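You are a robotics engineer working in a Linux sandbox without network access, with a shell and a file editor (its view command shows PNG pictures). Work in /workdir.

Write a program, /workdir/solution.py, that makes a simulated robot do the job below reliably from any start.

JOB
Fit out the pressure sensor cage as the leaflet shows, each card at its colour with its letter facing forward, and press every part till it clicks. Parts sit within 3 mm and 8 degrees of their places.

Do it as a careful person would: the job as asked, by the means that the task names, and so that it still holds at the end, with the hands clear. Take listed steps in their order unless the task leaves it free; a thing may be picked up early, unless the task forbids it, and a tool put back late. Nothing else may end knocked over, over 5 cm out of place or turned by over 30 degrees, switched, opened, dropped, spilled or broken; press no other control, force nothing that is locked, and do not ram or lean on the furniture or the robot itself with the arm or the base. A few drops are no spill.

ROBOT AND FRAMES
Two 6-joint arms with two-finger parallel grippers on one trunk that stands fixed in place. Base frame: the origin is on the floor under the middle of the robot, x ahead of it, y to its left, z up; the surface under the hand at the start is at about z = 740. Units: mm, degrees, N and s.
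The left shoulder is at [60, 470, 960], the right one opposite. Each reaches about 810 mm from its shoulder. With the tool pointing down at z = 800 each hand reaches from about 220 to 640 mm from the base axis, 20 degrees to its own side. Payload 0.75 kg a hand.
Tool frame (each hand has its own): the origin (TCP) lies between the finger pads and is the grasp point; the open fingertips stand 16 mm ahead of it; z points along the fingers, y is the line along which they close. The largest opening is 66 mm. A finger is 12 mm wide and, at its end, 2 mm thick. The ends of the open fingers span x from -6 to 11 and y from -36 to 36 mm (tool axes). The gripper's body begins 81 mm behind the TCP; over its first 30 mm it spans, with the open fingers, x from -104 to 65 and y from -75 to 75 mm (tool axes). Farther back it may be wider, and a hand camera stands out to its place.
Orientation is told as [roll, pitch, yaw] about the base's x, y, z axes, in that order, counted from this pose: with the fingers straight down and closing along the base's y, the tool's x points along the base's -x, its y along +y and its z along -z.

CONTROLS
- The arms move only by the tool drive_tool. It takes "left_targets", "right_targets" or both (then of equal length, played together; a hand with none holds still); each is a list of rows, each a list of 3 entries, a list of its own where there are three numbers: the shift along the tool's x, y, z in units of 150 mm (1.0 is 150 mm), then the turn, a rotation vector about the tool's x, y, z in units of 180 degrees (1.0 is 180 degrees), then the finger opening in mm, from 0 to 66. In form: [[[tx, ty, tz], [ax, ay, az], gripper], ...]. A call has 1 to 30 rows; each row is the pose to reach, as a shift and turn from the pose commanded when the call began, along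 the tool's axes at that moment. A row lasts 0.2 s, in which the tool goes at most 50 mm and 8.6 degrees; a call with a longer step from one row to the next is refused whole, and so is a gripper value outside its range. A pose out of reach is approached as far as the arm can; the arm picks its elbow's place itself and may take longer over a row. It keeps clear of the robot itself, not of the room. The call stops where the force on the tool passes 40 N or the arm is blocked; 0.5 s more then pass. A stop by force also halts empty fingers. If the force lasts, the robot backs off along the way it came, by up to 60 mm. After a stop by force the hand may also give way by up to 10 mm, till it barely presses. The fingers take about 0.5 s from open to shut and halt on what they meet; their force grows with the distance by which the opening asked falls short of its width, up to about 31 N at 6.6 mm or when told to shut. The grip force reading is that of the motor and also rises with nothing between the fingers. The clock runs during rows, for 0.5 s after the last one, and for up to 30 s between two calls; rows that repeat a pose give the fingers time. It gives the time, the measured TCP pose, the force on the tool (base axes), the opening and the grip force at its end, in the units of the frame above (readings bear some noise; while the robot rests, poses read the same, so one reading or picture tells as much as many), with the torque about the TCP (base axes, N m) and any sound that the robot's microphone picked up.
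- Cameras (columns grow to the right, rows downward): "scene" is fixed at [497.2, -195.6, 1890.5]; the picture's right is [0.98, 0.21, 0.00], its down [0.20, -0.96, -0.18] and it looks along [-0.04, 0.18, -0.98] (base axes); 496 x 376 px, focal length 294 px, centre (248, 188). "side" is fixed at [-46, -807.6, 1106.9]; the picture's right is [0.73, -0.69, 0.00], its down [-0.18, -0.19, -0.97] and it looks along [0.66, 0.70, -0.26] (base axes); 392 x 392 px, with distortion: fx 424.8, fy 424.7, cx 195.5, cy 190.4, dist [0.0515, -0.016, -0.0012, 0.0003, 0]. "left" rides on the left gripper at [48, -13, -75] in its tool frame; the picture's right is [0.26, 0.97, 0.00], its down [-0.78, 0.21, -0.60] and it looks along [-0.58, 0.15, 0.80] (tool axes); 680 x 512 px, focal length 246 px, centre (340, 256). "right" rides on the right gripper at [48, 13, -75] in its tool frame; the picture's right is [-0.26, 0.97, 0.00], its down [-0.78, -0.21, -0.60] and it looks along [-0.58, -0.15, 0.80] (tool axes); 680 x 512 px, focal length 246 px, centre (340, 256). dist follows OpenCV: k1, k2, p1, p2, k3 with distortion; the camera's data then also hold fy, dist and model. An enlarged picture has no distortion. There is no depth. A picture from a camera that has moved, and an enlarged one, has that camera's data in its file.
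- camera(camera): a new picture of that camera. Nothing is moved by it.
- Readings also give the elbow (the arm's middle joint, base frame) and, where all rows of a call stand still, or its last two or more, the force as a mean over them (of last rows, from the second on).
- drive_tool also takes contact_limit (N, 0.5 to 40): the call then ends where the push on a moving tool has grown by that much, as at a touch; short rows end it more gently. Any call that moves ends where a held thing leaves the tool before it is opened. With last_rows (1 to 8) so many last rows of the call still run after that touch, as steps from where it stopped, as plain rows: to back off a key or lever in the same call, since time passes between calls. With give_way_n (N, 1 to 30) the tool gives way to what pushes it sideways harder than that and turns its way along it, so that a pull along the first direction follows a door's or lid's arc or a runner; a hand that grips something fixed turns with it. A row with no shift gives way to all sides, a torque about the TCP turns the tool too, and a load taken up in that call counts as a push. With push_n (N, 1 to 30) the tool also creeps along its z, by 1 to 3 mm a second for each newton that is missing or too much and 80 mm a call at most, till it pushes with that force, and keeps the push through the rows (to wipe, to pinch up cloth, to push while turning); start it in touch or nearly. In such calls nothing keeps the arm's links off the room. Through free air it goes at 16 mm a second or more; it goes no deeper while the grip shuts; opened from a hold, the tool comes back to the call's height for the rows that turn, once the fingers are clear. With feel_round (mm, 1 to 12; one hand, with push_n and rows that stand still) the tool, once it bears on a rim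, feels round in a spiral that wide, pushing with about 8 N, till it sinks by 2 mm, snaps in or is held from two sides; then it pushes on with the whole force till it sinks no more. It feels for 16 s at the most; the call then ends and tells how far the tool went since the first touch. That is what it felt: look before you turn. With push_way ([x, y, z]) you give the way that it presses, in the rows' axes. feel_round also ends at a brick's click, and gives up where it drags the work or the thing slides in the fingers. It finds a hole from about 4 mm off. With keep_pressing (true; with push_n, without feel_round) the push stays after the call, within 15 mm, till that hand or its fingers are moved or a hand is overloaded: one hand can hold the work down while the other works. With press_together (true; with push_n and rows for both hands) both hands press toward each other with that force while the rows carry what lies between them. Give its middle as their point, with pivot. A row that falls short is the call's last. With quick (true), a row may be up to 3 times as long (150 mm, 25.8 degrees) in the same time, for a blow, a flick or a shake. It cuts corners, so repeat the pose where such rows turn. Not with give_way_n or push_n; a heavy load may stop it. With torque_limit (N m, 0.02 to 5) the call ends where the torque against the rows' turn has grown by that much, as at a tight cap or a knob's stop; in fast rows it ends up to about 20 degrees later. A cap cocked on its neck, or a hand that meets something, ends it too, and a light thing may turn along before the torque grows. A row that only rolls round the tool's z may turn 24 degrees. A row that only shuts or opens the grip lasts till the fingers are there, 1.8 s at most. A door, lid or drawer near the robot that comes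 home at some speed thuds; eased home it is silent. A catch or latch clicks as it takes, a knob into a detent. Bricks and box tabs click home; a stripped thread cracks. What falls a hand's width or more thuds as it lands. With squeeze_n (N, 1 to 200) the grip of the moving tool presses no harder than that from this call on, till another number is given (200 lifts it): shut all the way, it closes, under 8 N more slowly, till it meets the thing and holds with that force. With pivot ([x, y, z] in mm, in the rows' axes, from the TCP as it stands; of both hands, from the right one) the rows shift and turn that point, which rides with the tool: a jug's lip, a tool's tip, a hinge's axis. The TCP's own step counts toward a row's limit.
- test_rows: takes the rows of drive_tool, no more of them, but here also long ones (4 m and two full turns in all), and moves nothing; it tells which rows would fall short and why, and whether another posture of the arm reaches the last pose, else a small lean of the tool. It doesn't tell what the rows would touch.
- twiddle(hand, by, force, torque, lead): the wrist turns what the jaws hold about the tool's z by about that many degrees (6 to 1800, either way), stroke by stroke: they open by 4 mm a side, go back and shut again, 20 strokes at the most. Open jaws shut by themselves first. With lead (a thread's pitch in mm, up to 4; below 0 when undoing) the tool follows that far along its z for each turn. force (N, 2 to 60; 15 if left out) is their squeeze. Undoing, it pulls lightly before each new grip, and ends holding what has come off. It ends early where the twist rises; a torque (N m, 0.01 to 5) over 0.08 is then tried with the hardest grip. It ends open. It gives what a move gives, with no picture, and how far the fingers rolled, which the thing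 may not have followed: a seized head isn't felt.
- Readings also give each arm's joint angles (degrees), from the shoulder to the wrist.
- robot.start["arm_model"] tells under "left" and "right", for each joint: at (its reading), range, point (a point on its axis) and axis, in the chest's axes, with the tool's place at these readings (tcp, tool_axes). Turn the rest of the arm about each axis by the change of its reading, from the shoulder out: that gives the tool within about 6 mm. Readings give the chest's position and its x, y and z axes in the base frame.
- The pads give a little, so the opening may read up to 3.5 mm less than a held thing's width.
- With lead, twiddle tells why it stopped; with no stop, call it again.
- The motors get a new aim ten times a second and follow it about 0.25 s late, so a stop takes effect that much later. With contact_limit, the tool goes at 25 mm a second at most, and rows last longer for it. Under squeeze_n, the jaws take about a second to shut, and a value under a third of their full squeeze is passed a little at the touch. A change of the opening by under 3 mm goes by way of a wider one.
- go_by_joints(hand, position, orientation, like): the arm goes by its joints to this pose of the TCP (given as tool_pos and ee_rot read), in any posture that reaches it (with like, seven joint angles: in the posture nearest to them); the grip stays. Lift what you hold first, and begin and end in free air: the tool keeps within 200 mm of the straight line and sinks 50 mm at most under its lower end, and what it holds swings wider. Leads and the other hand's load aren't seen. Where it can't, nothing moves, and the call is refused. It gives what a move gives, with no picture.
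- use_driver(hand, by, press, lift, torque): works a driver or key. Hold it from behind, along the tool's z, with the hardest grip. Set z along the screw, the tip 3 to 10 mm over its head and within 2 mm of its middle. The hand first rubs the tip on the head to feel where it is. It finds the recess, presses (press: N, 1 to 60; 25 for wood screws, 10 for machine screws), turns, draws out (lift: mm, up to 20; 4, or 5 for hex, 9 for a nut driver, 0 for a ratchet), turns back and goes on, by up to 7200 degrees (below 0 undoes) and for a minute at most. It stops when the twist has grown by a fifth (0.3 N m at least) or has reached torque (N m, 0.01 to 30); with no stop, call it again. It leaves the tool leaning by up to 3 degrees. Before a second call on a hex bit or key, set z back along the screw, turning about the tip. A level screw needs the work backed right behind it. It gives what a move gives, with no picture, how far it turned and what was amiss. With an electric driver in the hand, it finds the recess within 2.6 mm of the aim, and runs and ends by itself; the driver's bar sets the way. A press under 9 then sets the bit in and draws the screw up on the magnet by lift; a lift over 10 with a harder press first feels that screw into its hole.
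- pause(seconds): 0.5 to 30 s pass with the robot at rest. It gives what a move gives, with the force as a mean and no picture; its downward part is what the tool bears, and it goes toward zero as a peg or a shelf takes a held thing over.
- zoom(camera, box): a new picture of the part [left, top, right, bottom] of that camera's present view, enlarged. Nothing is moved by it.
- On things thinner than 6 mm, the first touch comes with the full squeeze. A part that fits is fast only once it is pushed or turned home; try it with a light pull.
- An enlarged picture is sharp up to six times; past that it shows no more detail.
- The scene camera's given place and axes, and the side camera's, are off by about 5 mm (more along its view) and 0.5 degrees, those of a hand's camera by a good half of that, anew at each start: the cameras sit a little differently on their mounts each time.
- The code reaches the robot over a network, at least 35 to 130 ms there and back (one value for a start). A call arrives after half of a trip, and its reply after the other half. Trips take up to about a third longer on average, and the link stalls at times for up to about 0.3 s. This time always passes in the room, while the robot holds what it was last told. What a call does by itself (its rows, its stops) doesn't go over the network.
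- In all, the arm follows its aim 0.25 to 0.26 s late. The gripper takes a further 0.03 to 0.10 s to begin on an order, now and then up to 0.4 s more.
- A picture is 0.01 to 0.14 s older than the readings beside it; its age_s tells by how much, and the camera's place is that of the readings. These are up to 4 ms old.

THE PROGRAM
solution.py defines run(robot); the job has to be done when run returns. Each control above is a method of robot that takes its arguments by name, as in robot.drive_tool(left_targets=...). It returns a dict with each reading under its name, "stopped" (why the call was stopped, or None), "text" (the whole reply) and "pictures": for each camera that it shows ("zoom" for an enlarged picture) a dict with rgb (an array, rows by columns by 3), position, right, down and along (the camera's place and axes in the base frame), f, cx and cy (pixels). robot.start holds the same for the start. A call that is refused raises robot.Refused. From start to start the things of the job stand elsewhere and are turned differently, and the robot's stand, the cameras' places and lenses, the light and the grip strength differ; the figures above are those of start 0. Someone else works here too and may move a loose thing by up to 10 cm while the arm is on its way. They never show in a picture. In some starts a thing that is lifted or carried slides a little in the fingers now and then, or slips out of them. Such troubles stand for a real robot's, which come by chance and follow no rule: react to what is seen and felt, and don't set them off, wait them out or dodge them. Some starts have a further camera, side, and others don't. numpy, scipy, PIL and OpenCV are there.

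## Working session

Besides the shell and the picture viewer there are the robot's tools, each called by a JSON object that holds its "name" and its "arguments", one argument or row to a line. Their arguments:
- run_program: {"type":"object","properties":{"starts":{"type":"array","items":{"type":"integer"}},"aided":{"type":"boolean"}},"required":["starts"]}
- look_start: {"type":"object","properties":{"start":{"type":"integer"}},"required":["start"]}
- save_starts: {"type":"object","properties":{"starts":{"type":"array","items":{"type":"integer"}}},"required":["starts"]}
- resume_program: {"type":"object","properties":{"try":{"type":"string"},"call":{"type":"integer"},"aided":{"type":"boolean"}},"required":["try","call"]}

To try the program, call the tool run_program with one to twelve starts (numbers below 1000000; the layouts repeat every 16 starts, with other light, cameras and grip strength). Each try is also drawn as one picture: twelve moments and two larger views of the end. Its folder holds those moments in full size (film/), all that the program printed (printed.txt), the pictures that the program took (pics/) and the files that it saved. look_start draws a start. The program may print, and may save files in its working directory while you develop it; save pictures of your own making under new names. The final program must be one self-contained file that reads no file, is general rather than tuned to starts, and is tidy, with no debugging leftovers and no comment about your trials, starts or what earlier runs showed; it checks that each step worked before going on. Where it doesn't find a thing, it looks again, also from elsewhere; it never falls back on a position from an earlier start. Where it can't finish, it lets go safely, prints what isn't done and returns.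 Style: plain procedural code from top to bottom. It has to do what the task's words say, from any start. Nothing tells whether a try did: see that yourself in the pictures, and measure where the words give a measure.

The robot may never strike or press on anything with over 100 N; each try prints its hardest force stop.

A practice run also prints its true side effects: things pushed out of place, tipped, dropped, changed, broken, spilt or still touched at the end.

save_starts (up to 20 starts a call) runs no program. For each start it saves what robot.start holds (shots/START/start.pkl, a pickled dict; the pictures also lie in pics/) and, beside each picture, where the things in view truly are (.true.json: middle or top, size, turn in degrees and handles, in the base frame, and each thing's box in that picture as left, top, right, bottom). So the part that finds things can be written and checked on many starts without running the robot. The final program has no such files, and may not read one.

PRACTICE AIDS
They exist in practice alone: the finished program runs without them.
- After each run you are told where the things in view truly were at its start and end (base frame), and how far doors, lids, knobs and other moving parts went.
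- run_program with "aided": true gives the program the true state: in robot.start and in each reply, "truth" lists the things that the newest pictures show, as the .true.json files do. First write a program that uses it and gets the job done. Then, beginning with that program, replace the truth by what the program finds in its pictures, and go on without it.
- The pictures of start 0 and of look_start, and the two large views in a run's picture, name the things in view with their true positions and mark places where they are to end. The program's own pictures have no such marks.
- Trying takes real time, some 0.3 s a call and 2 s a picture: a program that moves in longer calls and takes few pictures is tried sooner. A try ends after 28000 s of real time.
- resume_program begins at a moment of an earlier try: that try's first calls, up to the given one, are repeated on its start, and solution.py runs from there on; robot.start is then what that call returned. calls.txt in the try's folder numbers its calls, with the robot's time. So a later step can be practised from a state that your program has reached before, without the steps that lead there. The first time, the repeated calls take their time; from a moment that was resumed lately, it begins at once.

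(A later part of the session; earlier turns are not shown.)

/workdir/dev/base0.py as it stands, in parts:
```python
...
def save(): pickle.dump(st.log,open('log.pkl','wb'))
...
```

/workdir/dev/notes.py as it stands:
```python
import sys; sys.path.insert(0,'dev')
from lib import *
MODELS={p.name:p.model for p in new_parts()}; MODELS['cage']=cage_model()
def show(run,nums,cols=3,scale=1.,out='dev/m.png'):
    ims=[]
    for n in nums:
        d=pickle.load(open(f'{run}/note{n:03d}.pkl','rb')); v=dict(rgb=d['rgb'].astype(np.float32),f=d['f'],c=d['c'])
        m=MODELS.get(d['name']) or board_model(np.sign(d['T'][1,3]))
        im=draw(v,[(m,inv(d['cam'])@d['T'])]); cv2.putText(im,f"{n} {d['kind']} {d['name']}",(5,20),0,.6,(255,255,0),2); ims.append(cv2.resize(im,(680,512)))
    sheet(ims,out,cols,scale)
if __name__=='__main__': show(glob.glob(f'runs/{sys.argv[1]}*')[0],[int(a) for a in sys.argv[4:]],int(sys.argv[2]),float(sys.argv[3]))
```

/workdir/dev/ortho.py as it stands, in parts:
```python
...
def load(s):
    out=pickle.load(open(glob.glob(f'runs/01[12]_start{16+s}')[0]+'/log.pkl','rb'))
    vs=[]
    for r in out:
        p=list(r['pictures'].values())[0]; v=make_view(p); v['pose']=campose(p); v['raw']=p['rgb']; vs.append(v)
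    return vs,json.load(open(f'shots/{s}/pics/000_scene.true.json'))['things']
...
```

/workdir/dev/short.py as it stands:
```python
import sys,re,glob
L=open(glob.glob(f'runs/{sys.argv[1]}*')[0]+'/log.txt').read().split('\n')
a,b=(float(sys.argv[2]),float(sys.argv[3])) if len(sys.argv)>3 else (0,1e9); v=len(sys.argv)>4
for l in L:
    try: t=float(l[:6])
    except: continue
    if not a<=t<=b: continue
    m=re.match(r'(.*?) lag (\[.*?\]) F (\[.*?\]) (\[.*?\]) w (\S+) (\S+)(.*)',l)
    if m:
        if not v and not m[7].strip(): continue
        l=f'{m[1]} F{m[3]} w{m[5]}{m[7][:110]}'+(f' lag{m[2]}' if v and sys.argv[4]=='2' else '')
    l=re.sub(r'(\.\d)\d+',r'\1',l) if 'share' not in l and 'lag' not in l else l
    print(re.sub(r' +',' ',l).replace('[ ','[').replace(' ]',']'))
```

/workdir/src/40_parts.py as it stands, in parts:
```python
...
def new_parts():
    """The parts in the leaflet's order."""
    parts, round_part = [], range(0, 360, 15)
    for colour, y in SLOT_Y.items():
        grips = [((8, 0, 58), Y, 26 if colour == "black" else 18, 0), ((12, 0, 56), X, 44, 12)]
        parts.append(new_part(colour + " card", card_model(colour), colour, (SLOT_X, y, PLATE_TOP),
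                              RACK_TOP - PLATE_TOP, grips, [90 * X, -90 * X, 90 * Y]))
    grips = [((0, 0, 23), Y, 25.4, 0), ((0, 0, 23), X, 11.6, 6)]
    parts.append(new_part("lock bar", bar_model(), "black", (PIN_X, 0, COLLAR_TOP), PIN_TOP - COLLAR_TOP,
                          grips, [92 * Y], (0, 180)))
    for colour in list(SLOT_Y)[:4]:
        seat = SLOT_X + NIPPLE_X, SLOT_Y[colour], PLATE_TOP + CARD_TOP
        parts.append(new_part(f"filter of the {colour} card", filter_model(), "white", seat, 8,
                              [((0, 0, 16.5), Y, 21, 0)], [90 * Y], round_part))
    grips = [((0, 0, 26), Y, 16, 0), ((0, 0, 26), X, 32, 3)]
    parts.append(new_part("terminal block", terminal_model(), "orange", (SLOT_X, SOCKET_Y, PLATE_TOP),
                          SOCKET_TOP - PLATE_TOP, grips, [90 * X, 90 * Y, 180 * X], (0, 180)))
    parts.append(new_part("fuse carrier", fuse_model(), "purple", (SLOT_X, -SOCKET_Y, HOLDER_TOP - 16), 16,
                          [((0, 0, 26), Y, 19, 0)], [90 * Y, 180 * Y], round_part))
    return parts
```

```bash
cd /workdir; python dev/short.py 017_start3 66 900 | grep -v -E "pushed|look cage|find" | sed 's/ at \[.*//; s/filter of the/f/' | cut -c1-120 | awk '!/held/ || /filter|f |bar|term|fuse/' | head -190
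```

```text
 69.2 drag 31.4 left [-11.1 53.5 36.5] [0.2 0. -0.9]
 86.1 grip True
 90.9 left [31.4 21.9 0.3] [10. 2.4 -0.4]
 92.0 left [-4.6 4.3 0.6] [5.3 10.1 0.3]
 93.2 left [-13.4 -2.2 0.6] [0.6 12.7 -0.4]
 98.7 drag 7.8 right [8. -12.5 36.] [0. 0. -1.]
 111.7 grip True
 112.8 left [-3.4 3.8 0.0] [-0.1 0.5 -4.2]
 114.0 left [-3.3 3.7 0.0] [0.3 4.1 -3.7]
 118.0 drag 7.8 right [8. -12.5 36.] [0. 0. -1.]
 125.7 grip True
 126.8 left [-4.4 3.3 -0.1] [-0.6 -0.2 -8.8]
 128.1 left [-4.3 3.3 -0.1] [0.4 3.9 -1.4]
 129.2 left [-4.3 3.3 -0.2] [0.9 6.5 -1.5]
 138.1 == red card 1.1 True 18 left 0.8 0.3
 141.4 #6 look red card share 0.88 moved [-1.36 0.65 0.17 -0.57 0.51 -0.19]
 158.0 TRY red ca 3 [0.8 0.0 2.3 0.0] [-0.3 0.1 -1.6 0.0] [-0.8 -0.7 -4.0 0.0] IN
 162.0 TRY red ca 2 [0.0 -0.2 1.6 0.0] [1.7 -1.2 0.2 -0.0] [-0.5 -0.8 -3.1 -0.1] IN
 166.8 TRY red ca 3 [-0.0 -0.4 2.3 0.0] [-1.5 -0.0 -0.0 0.0] [-1.4 -0. -0.5 0.0] --
 171.7 TRY red ca 3 [-0.0 0.5 2.1 -0.0] [1.4 -0.9 1.3 0.0] [-1.0 -0.6 -1.0 0.0] --
 175.0 TRY red ca 1 [-0.2 -0.6 4.3 0.0] [-0.4 0.3 -1.4 -0.0] [-0.6 -0.4 -5.1 -0.0] IN
 179.0 l 2 [314.3 70.8 820.8] F[1. -2.4 16.8] w16.8 heard: snap
 182.6 #10 look red card share 0.92 moved [-0.77 -0.14 1.38 -0.74 -0.04 0.15]
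 182.6 == yellow card 8.5 True 18 left 0.4 0.0
 186.5 #11 look yellow card share 0.92 moved [-0.03 0.88 1.01 -0.26 0.14 -0.09]
 203.6 TRY yellow 2 [0.8 -0.3 2.8 0.1] [1.9 -0.5 0.2 -0.3] [-0.1 -0.3 -4.7 -0.2] IN
 209.1 TRY yellow 3 [0.5 -0.0 3.1 -0.0] [1.5 0.1 1.2 -0.0] [-0.9 0.8 -0.9 -0.0] --
 214.0 TRY yellow 3 [-0.0 -0.1 3.4 0.0] [3. -0.2 1.5 0.0] [0.4 0.1 -3.3 -0.0] IN
 216.5 TRY yellow 0 [-0.7 -0.3 1.0 -0.0] [2.6 0.1 0.7 -0.0] [2.7 -0.1 0.5 -0.0] --
 218.9 TRY yellow 0 [0.1 -0.2 4.0 -0.0] [3.1 -0. 1.5 -0.1] [1.0 -0.0 -1.5 -0.1] --
 223.7 TRY yellow 3 [0.2 -0.2 2.2 -0.0] [3.4 0.1 1.1 0.0] [3.5 -0.5 0.3 0.0] --
 226.2 TRY yellow 0 [0.3 0.5 1.4 -0.1] [-0.0 -0.2 -1.9 -0.0] [-0.4 -0.5 -4.3 -0.0] IN
 231.2 l 2 [318.1 37.5 823.2] F[0.4 -0.7 16.4] w17.1 heard: snap
 234.8 #15 look yellow card share 0.92 moved [-0.16 -0.1 0.69 0.46 0.24 0.13]
 234.8 == green card 11.1 True 18 left 0.6 0.2
 239.3 #16 look green card share 0.83 moved [-1.52 1.05 -0.18 -0.48 0.55 -0.13]
 258.9 TRY green 3 [0.1 -0.6 2.8 -0.2] [1.0 0.9 1.1 -0.1] [-0.9 0.2 -1.1 -0.1] --
 262.1 TRY green 1 [-0.2 0.3 1.5 -0.0] [1.3 0.5 1.2 -0.0] [-0.6 -0.1 -1.5 -0.0] --
 266.2 TRY green 2 [0.2 0.5 2.4 -0.1] [-0.5 -0.5 -3.6 0.2] [-0.3 -0.4 -7.0 0.2] IN
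 271.0 TRY green 3 [0.4 0.6 2. -0.1] [2.4 -0.6 0.4 0.1] [-0.8 -0.7 -3.7 0.2] IN
 274.2 TRY green 1 [0.3 -0.2 3.6 -0.0] [2.6 0.1 2.5 -0.0] [1.8 -0.1 0.1 -0.0] --
 279.7 TRY green 3 [1.7 1.3 1.7 -0.1] [-0.9 -0.7 -4.4 0.0] [-0.1 -0.3 -6.5 0.1] IN
 283.8 l 2 [321.8 6.5 821.8] F[2.2 -4.8 10.3] w17.0 heard: snap
 287.5 #20 look green card share 0.94 moved [-0.43 -0.65 1.76 -1.44 -0.43 0.34]
 287.5 == blue card 8.2 True 18 left 0.7 0.1
 291.8 #21 look blue card share 0.83 moved [-1. 0.87 0.39 -0.45 0.64 -0.4]
 308.6 TRY blue c 2 [-0.0 0.4 1.0 0.0] [0.2 -0.2 -0.4 0.1] [-0.6 -0.4 -5.2 0.1] IN
 313.4 TRY blue c 3 [0.2 -0.0 2.2 0.3] [0.7 -0.3 -1.7 0.1] [-0.3 -0.1 -7.7 0.0] IN
 318.2 TRY blue c 3 [0.0 -0.1 3.3 0.0] [2.7 -0.0 0.6 0.0] [0.9 -0.0 -1.7 -0.0] --
 323.0 TRY blue c 3 [-0.4 -0.7 1.5 -0.0] [0.1 -0.1 1.4 0.0] [-1.1 0.3 -1.7 -0.0] --
 328.6 TRY blue c 3 [-2.0 0.1 1.4 -0.0] [-0.8 -0.1 -2.0 -0.0] [-0.6 -0.4 -5.5 0.0] IN
 332.6 l 2 [327.3 -26.7 823.1] F[0.7 -1.7 14.1] w16.9 heard: snap
 336.6 #25 look blue card share 0.93 moved [-0.74 -0.42 0.52 -0.87 -0. 0.35]
 336.6 == black card 16.1 True 44 left 10.4 9.9
 342.8 #26 look black card share 0.94 moved [0.39 1.43 0.18 0.08 0.24 0.38]
 360.9 TRY black 3 [-0.1 -0.4 1.3 0.0] [-0.0 0.8 -1.6 0.0] [-0.4 0.3 -6.8 -0.0] IN
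 366.4 TRY black 3 [1.5 0.0 3.4 -0.1] [2.0 -0.4 2.7 -0.2] [-1.2 0.0 -3.2 -0.2] IN
 370.4 TRY black 2 [0.5 0.1 3.4 0.1] [2.0 -0.4 1.7 -0.0] [-1.2 -0.0 -1.8 -0.1] --
 375.1 TRY black 3 [-0.0 0.3 3.6 0.0] [1.4 0.3 0.6 0.1] [-0.5 0.0 -5.2 0.0] IN
 379.2 l 2 [333.1 -64.9 818.4] F[-0.8 1.8 13.] w42.8 heard: snap
 382.9 #30 look black card share 0.85 moved [-0.35 -0.06 1.41 0.58 0.83 -0.4]
 388.4 == lock bar 7.6 True 25.4 right 5.2 5.8
 392.1 #31 look lock bar share 0.99 moved [1.43 -3.07 1.01 -1.34 -0.46 -0.11]
 411.9 #32 held lock bar share 0.83 moved [-0.21 -0.31 0.85 -0.26 0.12 -0.07]
 415.9 TRY lock b 1 [-0.6 -0.1 0.7 0.0] [1.2 0.2 -2.1 0.0] [0.1 -0.1 -8.1 0.0] IN
 421.6 TRY lock b 3 [0.5 -0.0 4.2 -0.0] [0.7 0.0 2.0 0.0] [-0.2 0.4 -0.6 0.2] --
 426.6 TRY lock b 3 [-0.4 0.2 3.5 -0.0] [0.9 0.4 -1.3 -0.0] [-0.1 -0.2 -4.3 -0.0] IN
 429.2 TRY lock b 0 [0.6 -0.5 1.7 0.0] [2.7 -0.2 2.3 0.0] [2.4 -0.4 1.1 0.0] --
 432.4 TRY lock b 1 [-0.7 -0. 2.1 0.] [1.0 -0.1 1.6 -0.1] [-0.1 0.2 -0.5 -0.1] --
 436.4 TRY lock b 2 [0.3 -0.4 1.9 -0.0] [2.6 -0.5 3.6 -0.0] [1.2 0.0 1.6 -0.1] --
 442.0 TRY lock b 3 [0.7 0.4 1.8 -0.0] [0.8 0.0 0.4 -0.2] [-0.1 -0.3 -0.5 -0.2] --
 446.0 TRY lock b 2 [-0.0 -0.2 1.2 -0.1] [0.2 -0.2 -0.0 -0.0] [0.3 -0.1 -1.9 -0.0] --
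 451.6 TRY lock b 3 [-0.4 -0.2 3.5 -0.2] [3.4 -0.1 2.5 -0.0] [0.9 -0.1 -0.9 0.0] --
 455.6 TRY lock b 2 [0.5 0.2 3.0 -0.1] [1.6 -0.3 1.7 0.0] [0.1 -0.4 -1.5 0.0] --
 460.6 TRY lock b 3 [-0.6 -0.3 1.1 -0.1] [0.4 -0.3 0.8 0.1] [-0.7 0.3 0.0 0.4] --
 466.1 TRY lock b 3 [0.3 0.1 3.4 0.0] [0.0 -0.3 -0.3 0.1] [0.0 -0.3 -2.4 0.1] --
 469.5 TRY lock b 1 [-0.6 -0.3 4.1 -0.1] [0.7 0.3 0.3 -0.0] [0.3 0.2 -1.0 -0.0] --
 472.8 TRY lock b 1 [-0.5 -0.2 2.7 0.] [0.4 0.3 1.4 0.1] [-0.6 0.5 -0.2 0.1] --
 476.1 TRY lock b 1 [0.3 -0.1 3.7 0.2] [2.7 1.1 2.5 0.0] [2.5 1.2 1.4 0.1] --
 478.6 TRY lock b 0 [-0.3 0.1 2.1 -0.0] [1.8 -0.0 -0.5 0.0] [0.1 -0.3 -6.3 -0.0] IN
 479.6 r 2 [284.1 -0.6 811.1] F[1.7 1.7 5.3] w24.8 heard: snap
 480.5 #34 held lock bar share 0.58 moved [-2.73 -0.35 0.32 -1.07 5.8 0.39]
 481.8 r 2 [284.4 -0.7 811.1] F[-0.7 -2. -0.5] w31.9 heard: pop
 483.1 #35 look lock bar share 0.96 moved [0.34 0.2 1.18 -0.19 0.5 -0.11]
 483.1 == f red card 3.1 True 21 right 9.6 10.7
 495.3 #36 look f red card share 0.85 moved [1.17 -2.84 2.03 0.35 -0.54 2.57]
 504.8 #37 held f red card share 0.89 moved [-0.39 -0.56 0.04 0.34 -0.53 0.01]
 509.1 r 2 [315.0 74.5 847.2] F[1.2 3.2 5.2] w19.7 heard: snap
 509.1 TRY filter 2 [-0.3 0.5 1.8 0.1] [-0.2 0.0 -1.5 0.1] [-0.5 -0.4 -5.3 0.0] IN
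 510.1 #39 held f red card share 0.90 moved [0.05 0.15 -0.14 0.29 -0.1 0.]
 512.7 #40 look f red card share 0.84 moved [0.71 -0.44 1.89 0.17 0.25 -1.37]
 512.7 == f yellow card 28.4 True 21 right 44.7 44.9
 520.4 #41 look f yellow card share 0.69 moved [2.41 -3.12 -0.07 0.18 -0.83 -1.]
 530.5 #42 held f yellow card share 0.75 moved [0.15 -0.4 1.56 3.76 2.26 0.15]
 536.6 TRY filter 3 [-0.7 -1.5 1.9 -0.1] [0.2 5.5 1.6 0.4] [0.2 5.6 1.6 0.2] --
 540.6 TRY filter 2 [0.4 0.0 1.6 0.1] [1.6 0.4 1.6 -0.2] [1.8 0.4 1.6 -0.2] --
 544.1 TRY filter 1 [-0.1 0.2 1.7 0.0] [0.6 -0.1 1.8 -0.0] [0.3 -0.3 1.6 -0.5] --
 548.9 TRY filter 3 [0.4 0.3 1.5 -0.0] [0.9 0.3 1.4 -0.0] [1.2 0.4 1.6 -0.0] --
 551.6 TRY filter 0 [-0.4 -0.6 1.6 0.1] [0.7 -0.1 1.6 0.0] [0.9 -0.2 1.5 -0.2] --
 555.7 TRY filter 2 [0.0 -0.5 1.6 0.1] [1.4 0.3 1.5 -0.0] [2.1 0.6 1.6 -0.2] --
 558.1 TRY filter 0 [0.8 -0.2 1.4 -0.1] [1.3 0.2 1.4 -0.0] [1.9 0.5 1.7 -0.3] --
 560.6 TRY filter 0 [0.5 -0.3 1.6 -0.3] [0.9 0.0 1.5 0.0] [1.3 0.2 1.2 -0.0] --
 563.1 TRY filter 0 [0.4 -0.0 1.4 0.0] [0.7 0.0 1.4 -0.] [0.7 0.1 1.4 0.0] --
 567.1 TRY filter 2 [-0.4 -0.3 1.6 0.0] [0.5 0.8 1.4 -0.3] [0.1 0.6 1.3 -0.7] --
 569.6 TRY filter 0 [-0.6 0.2 1.7 -0.3] [1.9 1.6 1.4 -0.0] [2.3 2.0 1.3 0.0] --
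 575.4 TRY filter 3 [-0.7 0.6 1.7 0.2] [0.9 1.7 1.3 -0.1] [1.3 1.9 1.4 -0.2] --
 581.0 TRY filter 3 [-0.4 0.9 1.5 0.2] [0.2 1.4 1.4 -0.1] [0.2 1.4 1.3 -0.4] --
 586.5 TRY filter 3 [-0.5 0.8 1.2 0.1] [0.9 1.6 1.3 -0.2] [1.5 1.7 1.2 -0.2] --
 589.8 TRY filter 1 [-0.0 0.7 1.3 0.0] [1.0 1.1 1.2 -0.1] [1.2 1.3 1.2 -0.1] --
 594.7 TRY filter 3 [-0.6 0.2 1.5 0.1] [0.6 0.6 1.4 -0.1] [1.0 0.7 1.3 -0.3] --
 597.1 #44 look f yellow card share 0.36 moved [8.81 -7.16 0.66 -0.14 0.27 -0.14]
 597.1 == f green card 2.1 True 21 right 0.1 1.3
 607.6 #45 look f green card share 0.85 moved [1.15 -2.64 2.01 -0.16 -0.27 1.79]
 617.4 #46 held f green card share 0.00 moved [2.28 3.15 1.27 0.52 -0.3 0.01]
 622.8 TRY filter 1 [0.3 0.3 2.9 0.0] [3.2 0.2 1.3 0.0] [1.6 -0.6 -4.5 0.0] IN
 626.9 TRY filter 2 [0.2 0.3 4.8 -0.0] [-0.4 -0.5 -1.4 0.0] [-2.3 -0.7 -6.7 0.0] IN
 630.1 TRY filter 1 [-0.7 -0.2 1.8 0.0] [2.3 -0.0 -0.2 0.0] [1.6 0.0 -4.4 -0.0] IN
 637.0 #48 held f green card share 0.58 moved [0.69 1.82 0.79 -0.43 0.15 -0.01]
 639.6 #49 look f green card share 0.37 moved [-3.87 -7.32 -0.33 0.05 -0.09 0.74]
 639.6 == f blue card 31.0 True 21 right 39.9 49.8
 651.3 #50 look f blue card share 0.63 moved [1.34 -5.21 0.63 -1.12 -0.21 1.61]
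 669.6 #51 held f blue card share 0.77 moved [0.19 -0.2 0.41 3.43 3.49 0.15]
 673.5 TRY filter 1 [0.2 0.3 2.7 0.1] [-0.1 0.5 0.9 -0.0] [-0.0 0.7 0.8 -0.0] --
 676.0 TRY filter 0 [-0.4 0.0 0.9 -0.0] [0.3 0.9 0.8 -0.1] [0.4 1.2 0.7 -0.3] --
 680.8 TRY filter 3 [-0.2 0.3 2.5 0.1] [2.1 -0.1 1.9 -0.2] [1.8 -0.4 0.8 -0.2] --
 683.3 TRY filter 0 [-0.0 0.5 2.3 0.2] [1.4 0.1 1.0 -0.0] [1.6 0.3 0.9 -0.0] --
 687.3 TRY filter 2 [-0.7 -0.1 1.0 0.2] [1.1 0.3 0.8 -0.2] [1.4 0.5 0.7 -0.4] --
 690.5 TRY filter 1 [-0.5 0.2 2.2 -0.0] [2.3 -1.1 1.4 -0.3] [2.4 -1.1 1.1 -0.4] --
 693.8 TRY filter 1 [0.0 -0.7 2.7 -0.0] [2.1 -1.0 1.0 -0.5] [2.3 -1.0 0.9 -0.6] --
 698.7 TRY filter 3 [-0.4 0.7 2.7 0.2] [1.6 -0.1 0.9 -0.0] [1.7 0.0 0.9 -0.1] --
 701.2 TRY filter 0 [0.2 0.3 1.2 -0.0] [0.5 0.1 1.0 0.0] [0.5 0.2 0.9 0.0] --
 703.9 TRY filter 0 [-0.6 0.0 0.7 0.1] [0.5 0.2 0.8 -0.1] [0.8 0.3 0.7 -0.1] --
 706.5 TRY filter 0 [0.0 0.6 0.8 -0.2] [0.1 0.5 0.8 -0.1] [0.2 0.6 0.7 -0.0] --
 709.9 TRY filter 1 [0.0 -0.6 2.7 0.1] [2.0 -1.2 1.0 -0.2] [2.3 -1.1 0.9 -0.3] --
 714.9 TRY filter 3 [-0.3 0.8 2.2 -0.0] [2.3 -1.3 2.1 0.1] [1.8 -1.6 0.9 0.3] --
 718.3 TRY filter 1 [-0.7 0.3 3.7 0.0] [-0.1 1.0 0.8 -0.2] [0.0 1.0 0.8 -0.3] --
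 722.4 TRY filter 2 [-0.2 -0.1 2. 0.0] [0.3 0.1 1. -0.1] [0.6 0.2 0.8 0.0] --
 724.9 TRY filter 0 [-0.1 0.2 0.9 -0.1] [0.1 0.5 0.9 0.2] [0.2 0.6 0.9 0.3] --
 727.8 #53 look f blue card share 0.41 moved [9.38 8.06 -0.11 -0.12 -0.03 -0.07]
 727.8 == terminal block 45.0 False 16 right 5.3 4.9
 743.0 #54 look terminal block share 0.97 moved [2.02 -4.48 0.54 0.08 0.42 0.09]
 755.0 #55 held terminal block share 0.97 moved [-1.05 0.11 -1.57 0.21 0.44 -0.02]
 757.4 put [421.4 0.8 740.4] [1.3 2.3 4.8]
 760.8 #56 look terminal block share 1.00 moved [0.01 -0.36 0.29 -0.02 0.06 -0.39]
 766.8 == terminal block 10.1 True 32 left 15.0 14.1
 770.7 #57 look terminal block share 0.98 moved [1.34 -0.67 0.44 0.33 -0.03 -0.24]
 780.3 #58 held terminal block share 0.27 moved [-0.43 0.46 -0.2 -0.25 -0.05 0.18]
 786.4 TRY termin 1 [0.1 -0.3 2.1 -0.4] [0.3 -0.0 -1.2 -0.0] [-5.9 -0.4 -5.5 -0.1] IN
 789.6 TRY termin 1 [-0.0 0.1 2.5 0.1] [2.1 -0.2 0.6 -0.1] [-3.2 -0.1 -3.8 -0.2] IN
 792.9 TRY termin 1 [-0.2 -0.0 3.0 0.3] [-0.2 0.5 -1.6 0.1] [-3.2 1.4 -6.4 -0.3] IN
 799.6 #60 held terminal block share 0.07 moved [-0.67 0.29 -0.38 -0.81 -1.48 0.15]
 802.6 #61 look terminal block share 0.36 moved [-6.04 8.41 -1.1 -0.09 1.48 -0.31]
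 813.0 == fuse carrier 14.8 True 19 right 25.0 25.3
 816.6 #62 look fuse carrier share 0.63 moved [3.84 -0.98 2.24 -0.59 0.25 2.04]
 825.2 no grip 0.0
```

```bash
cd /workdir && python dev/notes.py 017_start3 4 0.66 37 41 42 43 45 46 50 51 57 58 62 34; python dev/short.py 017_start3 607 617.5 1 | cut -c1-100;  python dev/short.py 017_start3 770 780.5 1 | cut -c1-100; python dev/short.py 017_start3 816 826 1 | cut -c1-100
```

```text
 607.6 r 19 [473.8 -181.7 817.1] F[0.1 0. 1.5] w32.5
 607.6 #45 look filter of the green card share 0.85 moved [1.15 -2.64 2.01 -0.16 -0.27 1.79] at [471
 608.8 r 3 [473.5 -188.4 789.8] F[0.1 0.4 0.4] w32.5
 609.5 r 1 [473.4 -187.2 789.5] F[0.8 0.8 0.4] w32.5
 610.7 r 3 [471.1 -187.2 774.9] F[-1.5 0.1 1.1] w32.5
 611.5 r 1 [473.9 -185.2 774.9] F[-1.3 -0.4 1.1] w32.5
 612.2 r 1 [473.5 -186.2 774.3] F[0.9 2. 0.7] w32.5
 613.8 r 4 [473.5 -187.6 773.8] F[1.5 0.3 0.] w19.4
 614.9 r 3 [472.9 -188.2 793.4] F[2.5 3.1 -2.3] w19.4
 617.4 r 12 [377.9 -69.4 872.2] F[3.7 3.1 -0.8] w0.0 heard: thud stopped in row 10 (right hand): the
 617.4 #46 held filter of the green card share 0.00 moved [2.28 3.15 1.27 0.52 -0.3 0.01] at [378.73
 617.4 #47 look cage share 0.82 moved [0.28 -1.67 0.15 0.62 0.48 0.55] at [304.06 2.74 738.95]
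 770.7 l 16 [418.8 8.6 819.0] F[-2.7 4. 0.8] w44.1
 770.7 #57 look terminal block share 0.98 moved [1.34 -0.67 0.44 0.33 -0.03 -0.24] at [422.8 -0.19 7
 771.9 l 3 [424.0 2.3 791.0] F[-2.6 3.5 0.6] w44.1
 773.1 l 3 [420.4 -3.7 775.7] F[-1.6 1.9 0.8] w44.1
 774.0 l 1 [423.2 -2.5 775.8] F[0. 0.2 -0.9] w44.1
 774.9 l 1 [422.4 -1.5 775.4] F[1.3 -2.5 -0.6] w44.1
 776.5 l 4 [422.3 -0.8 774.9] F[1.9 -2.8 -0.3] w30.8
 777.6 l 3 [421.4 1.3 787.8] F[1.1 -0.8 -2.3] w30.8
 780.3 l 17 [362.4 54.9 921.3] F[-1.9 2.3 -0.1] w0.1 heard: thud stopped in row 10 (left hand): the 
 780.3 #58 held terminal block share 0.27 moved [-0.43 0.46 -0.2 -0.25 -0.05 0.18] at [362.16 56.5 8
 780.3 #59 look cage share 0.92 moved [1.25 -0.57 -0.26 -1.35 -0.19 0.] at [305.59 -0.36 740.01]
 816.6 r 15 [681.6 -336.7 808.6] F[-4.9 -1.2 1.2] w31.0
 816.6 #62 look fuse carrier share 0.63 moved [3.84 -0.98 2.24 -0.59 0.25 2.04] at [709.35 -347.56 7
 817.8 r 3 [702.3 -346.7 796.6] F[-4.3 -0.6 1.] w31.1
 818.6 r 1 [702.4 -347. 796.6] F[0.6 0.2 1.2] w31.1
 819.4 r 1 [702.1 -349.2 795.4] F[1.2 0. 1.9] w31.1
 820.5 r 3 [703.9 -349.7 773.2] F[-5.5 -1.3 1.] w31.0
 821.3 r 1 [707.3 -344.4 778.3] F[-2.2 -0.2 0.2] w31.0
 822.1 r 1 [706.3 -344.9 778.2] F[-1.9 0.8 -1.4] w31.0
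 822.9 r 1 [709.5 -348.6 779.5] F[3.2 0.9 -0.8] w31.0
 823.6 r 1 [706.5 -349.2 778.4] F[-0.6 -0.6 -1.6] w31.0
 825.2 r 4 [706.5 -349.0 778.6] F[-0.5 0.4 -0.3] w0.0
 825.2 no grip 0.0
```

View /workdir/dev/m.png

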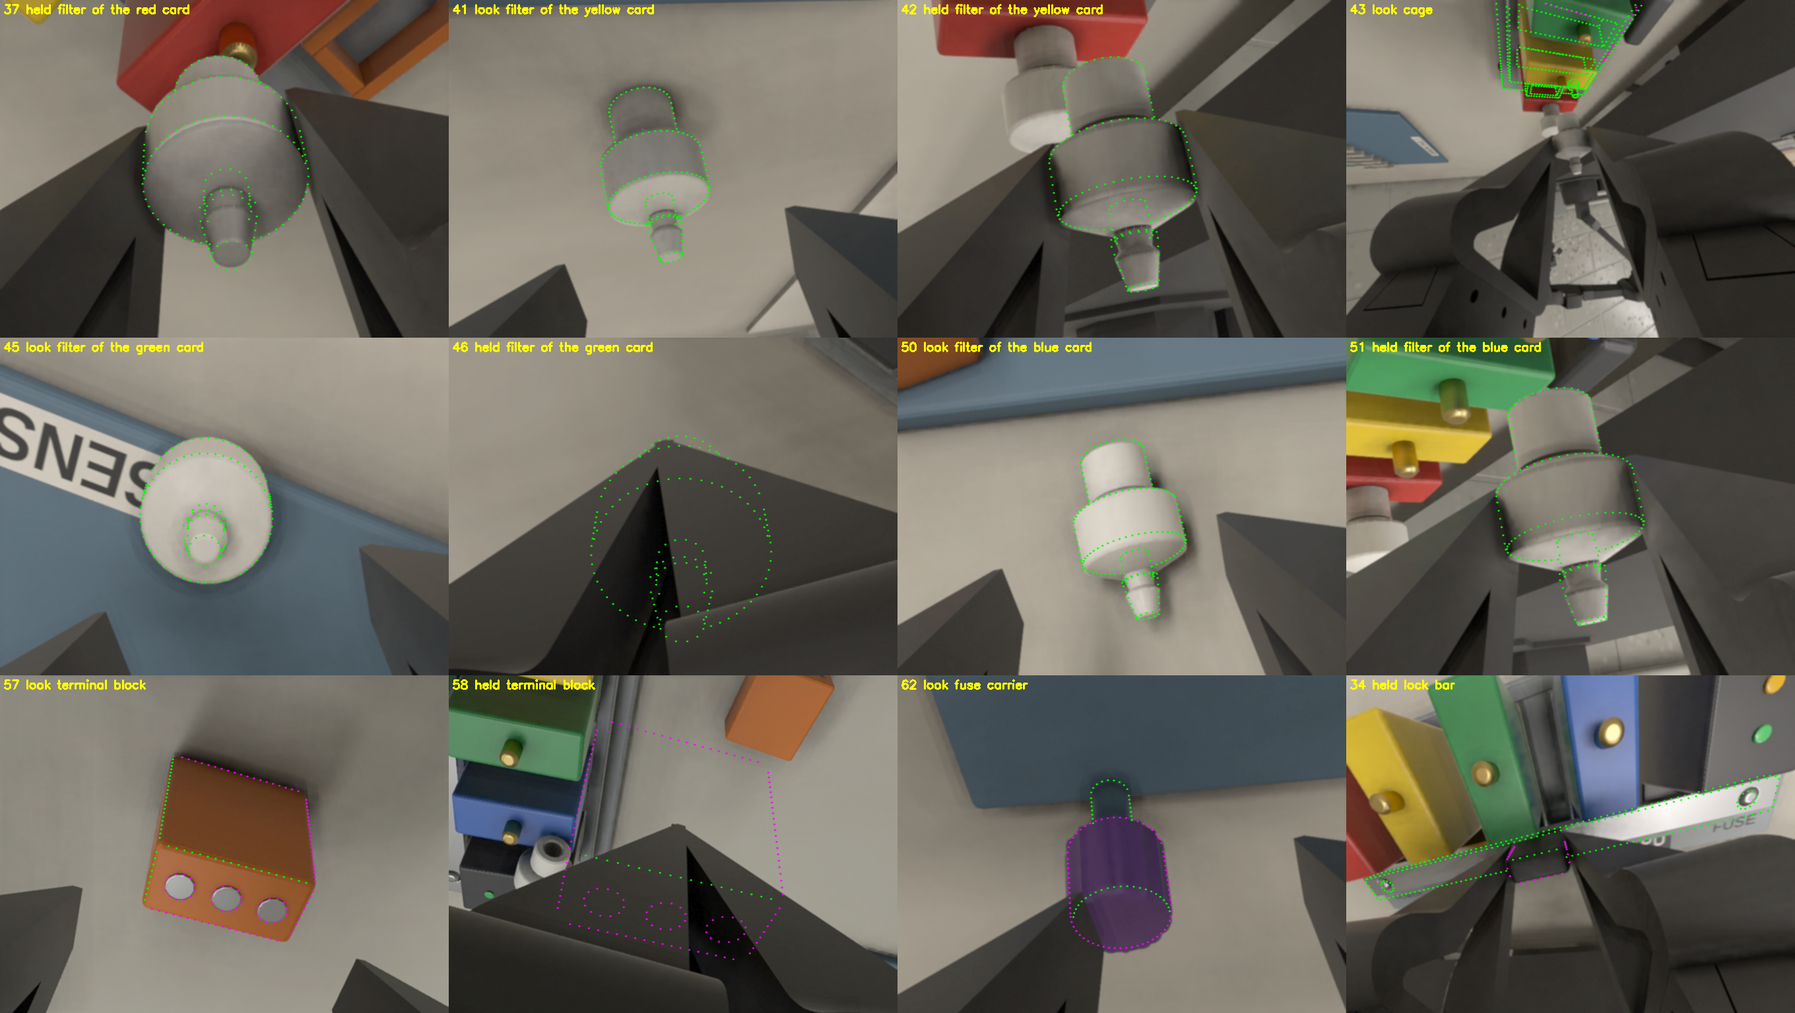

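```bash
cd /workdir && ls runs/017_start3/pics | tail -4; python - <<'E'
import pickle,glob,numpy as np
from PIL import Image
ims=[]
for n in (62,51):
    d=pickle.load(open(f'runs/017_start3/note{n:03d}.pkl','rb')); ims.append(Image.fromarray((255*(d['rgb']/255)**.6).astype(np.uint8)))
ims.append(Image.open(sorted(glob.glob('runs/017_start3/pics/*zoom*.png')+glob.glob('runs/017_start3/pics/*right*.png'))[-1]).convert('RGB'))
W=Image.new('RGB',(1360,512))
for k,i in enumerate(ims[:2]): W.paste(i,(680*k,0))
W.save('dev/m.png')
E
python dev/short.py 017_start8 66 900 | grep -v -E "pushed|look cage|find|TRY (red|yel|gre|blu)|(look|held) (red|yel|gre|blu)" | sed 's/ at \[.*//; s/filter of the/f/' | cut -c1-110 | tail -n 48
```

```text
776_zoom.json
776_zoom.png
779_zoom.json
779_zoom.png
 250.3 l 2 [322.1 0.8 824.2] F[2.5 -4.9 11.9] w16.9 heard: snap
 254.0 == blue card 8.0 True 18 left 0.5 0.1
 293.9 l 2 [322.1 -31.8 819.7] F[3.3 -6.2 15.9] w17.2 heard: snap
 297.6 == black card 48.8 False 26 left 19.6 19.9
 306.9 #22 look black card share 0.92 moved [-1.87 2.01 -0.02 -0.09 0.5 0.04]
 316.3 #23 held black card share 0.84 moved [0.78 0.42 2. -1. -0.89 -0.32]
 318.9 put [422.0 -1.4 741.1] [-3.3 3.4 2.6]
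 321.5 #24 look black card share 0.85 moved [0.56 -1. 1.01 -0.83 -0.19 0.2]
 326.2 == black card 13.2 True 26 right 9.1 9.8
 330.0 #25 look black card share 0.96 moved [-0.89 -0.24 -0.4 0.51 -0.1 0.47]
 341.3 #26 held black card share 0.78 moved [-0.25 -0.16 1.17 -0.4 0.24 0.34]
 345.6 TRY black 1 [-0.0 -0.9 2.3 0.0] [-0.1 1.3 -2.9 0.0] [-0.4 1.2 -5.1 -0.0] IN
 349.9 TRY black 2 [-0.5 -0.4 2.5 -0.0] [1.6 0.0 2.0 0.0] [2.8 -0.4 1.9 0.1] --
 352.5 TRY black 0 [-0.3 -0.4 1.9 -0.0] [2.7 -0.1 1.9 0.] [2.8 -0.3 1.8 0.] --
 355.1 TRY black 0 [-0.4 -0.6 2.0 -0.1] [2.2 -0.2 1.9 -0.1] [2.3 -0.1 1.8 0.0] --
 357.9 TRY black 0 [0.6 -0.2 1.8 -0.1] [2.2 -0.0 1.8 -0.0] [2.1 0.0 1.6 0.1] --
 361.4 TRY black 1 [0.3 -0.1 1.7 0.1] [2.6 0.0 1.7 0.1] [2.4 -0.2 1.7 0.1] --
 364.8 TRY black 1 [0.2 -0.1 1.6 -0.0] [0.0 -0.4 1.6 -0.1] [-1. 0.6 1.0 0.0] --
 369.0 TRY black 2 [0.3 -0.0 2.4 -0.0] [1.5 -0.4 1.0 0.0] [1.5 -0.7 1.0 0.1] --
 371.6 TRY black 0 [0.1 -0.4 1.0 0.0] [0.1 -0.2 1.1 -0.3] [-1.2 0.9 -0.2 -0.2] --
 376.0 TRY black 2 [-0.7 0.3 2.1 0.0] [2.1 -2.5 0.8 -0.2] [2.1 -2.5 0.3 -0.2] --
 381.0 TRY black 3 [-0.5 -0.1 2.7 -0.0] [0.4 0.3 -0.1 0.1] [0.5 0.2 -0.2 0.2] --
 386.1 TRY black 3 [0.3 0.8 2.5 0.0] [1.0 -0.5 0.7 0.0] [0.4 -0.7 -0.1 0.] --
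 388.7 TRY black 0 [-0.6 0.1 1.2 -0.0] [0.7 0.0 1.3 0.0] [-0.6 -0.1 -0.3 -0.2] --
 391.3 TRY black 0 [-0.0 0.1 2.9 -0.2] [2.5 -0.1 3.8 0.0] [0.0 -0.6 0.4 0.1] --
 393.9 TRY black 0 [-0.7 0.5 2.4 -0.1] [2.0 -0.5 1.7 0.0] [1.7 -1.1 0.7 0.1] --
 396.5 TRY black 0 [-0.0 -0.0 0.5 0.0] [0.9 0.2 0.4 -0.0] [0.8 -0.0 0.2 -0.2] --
 399.5 #28 look black card share 0.47 moved [-5.64 0.57 2.72 0.06 -0.54 -0.31]
 399.5 == lock bar 36.2 True 25.4 right 32.6 36.1
 405.0 #29 look lock bar share 0.54 moved [8.97 5.58 0.76 1.48 -0.35 0.52]
 405.0 no grip 37.3
 407.4 == f red card 6.2 True 21 right 8.4 10.3
 412.9 #30 look f red card share 0.85 moved [-0.01 -0.04 1.28 0.44 0.17 -0.26]
 423.4 #31 held f red card share 0.90 moved [0.22 0.84 1.6 1.73 -1.36 0.08]
 427.5 r 2 [319.9 66.3 848.2] F[-1.1 -2.2 3.5] w19.6 heard: snap
 427.5 TRY filter 1 [0.5 -0.3 3.1 -0.2] [1.5 0.3 2.1 0.1] [-0.6 -0.0 -4.7 0.1] IN
 428.5 #33 held f red card share 0.90 moved [0.09 0.2 0.01 0.68 -0.34 -0.01]
 431.2 #34 look f red card share 0.85 moved [-0.19 0.45 1.81 0.01 -0.16 -0.12]
 431.2 == f yellow card 2.8 True 21 right 0.3 0.5
 440.0 #35 look f yellow card share 0.89 moved [-0.45 -2.62 1.4 -0.09 -0.02 -0.07]
 448.7 #36 held f yellow card share 0.93 moved [-0.46 -0.51 1.41 0.6 -0.69 0.02]
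 451.9 r 2 [322.4 36.5 844.7] F[-1.7 -1.6 2.2] w19.6 heard: snap
 451.9 TRY filter 0 [0.4 0.0 2.5 -0.1] [1.2 0.4 2.1 -0.1] [0.1 0.4 -4.9 -0.1] IN
 452.9 #38 held f yellow card share 0.93 moved [-0.1 -0.09 0.29 0.14 -0.18 -0.]
 455.6 #39 look f yellow card share 0.90 moved [-0.32 0.77 1.93 -0.45 0.13 -1.02]
 455.6 == f green card 8.2 True 21 right 0.2 0.3
 465.9 #40 look f green card share 0.34 moved [-1.8 3.77 -0.22 0.25 0.07 1.05]
 465.9 no grip 32.7
```

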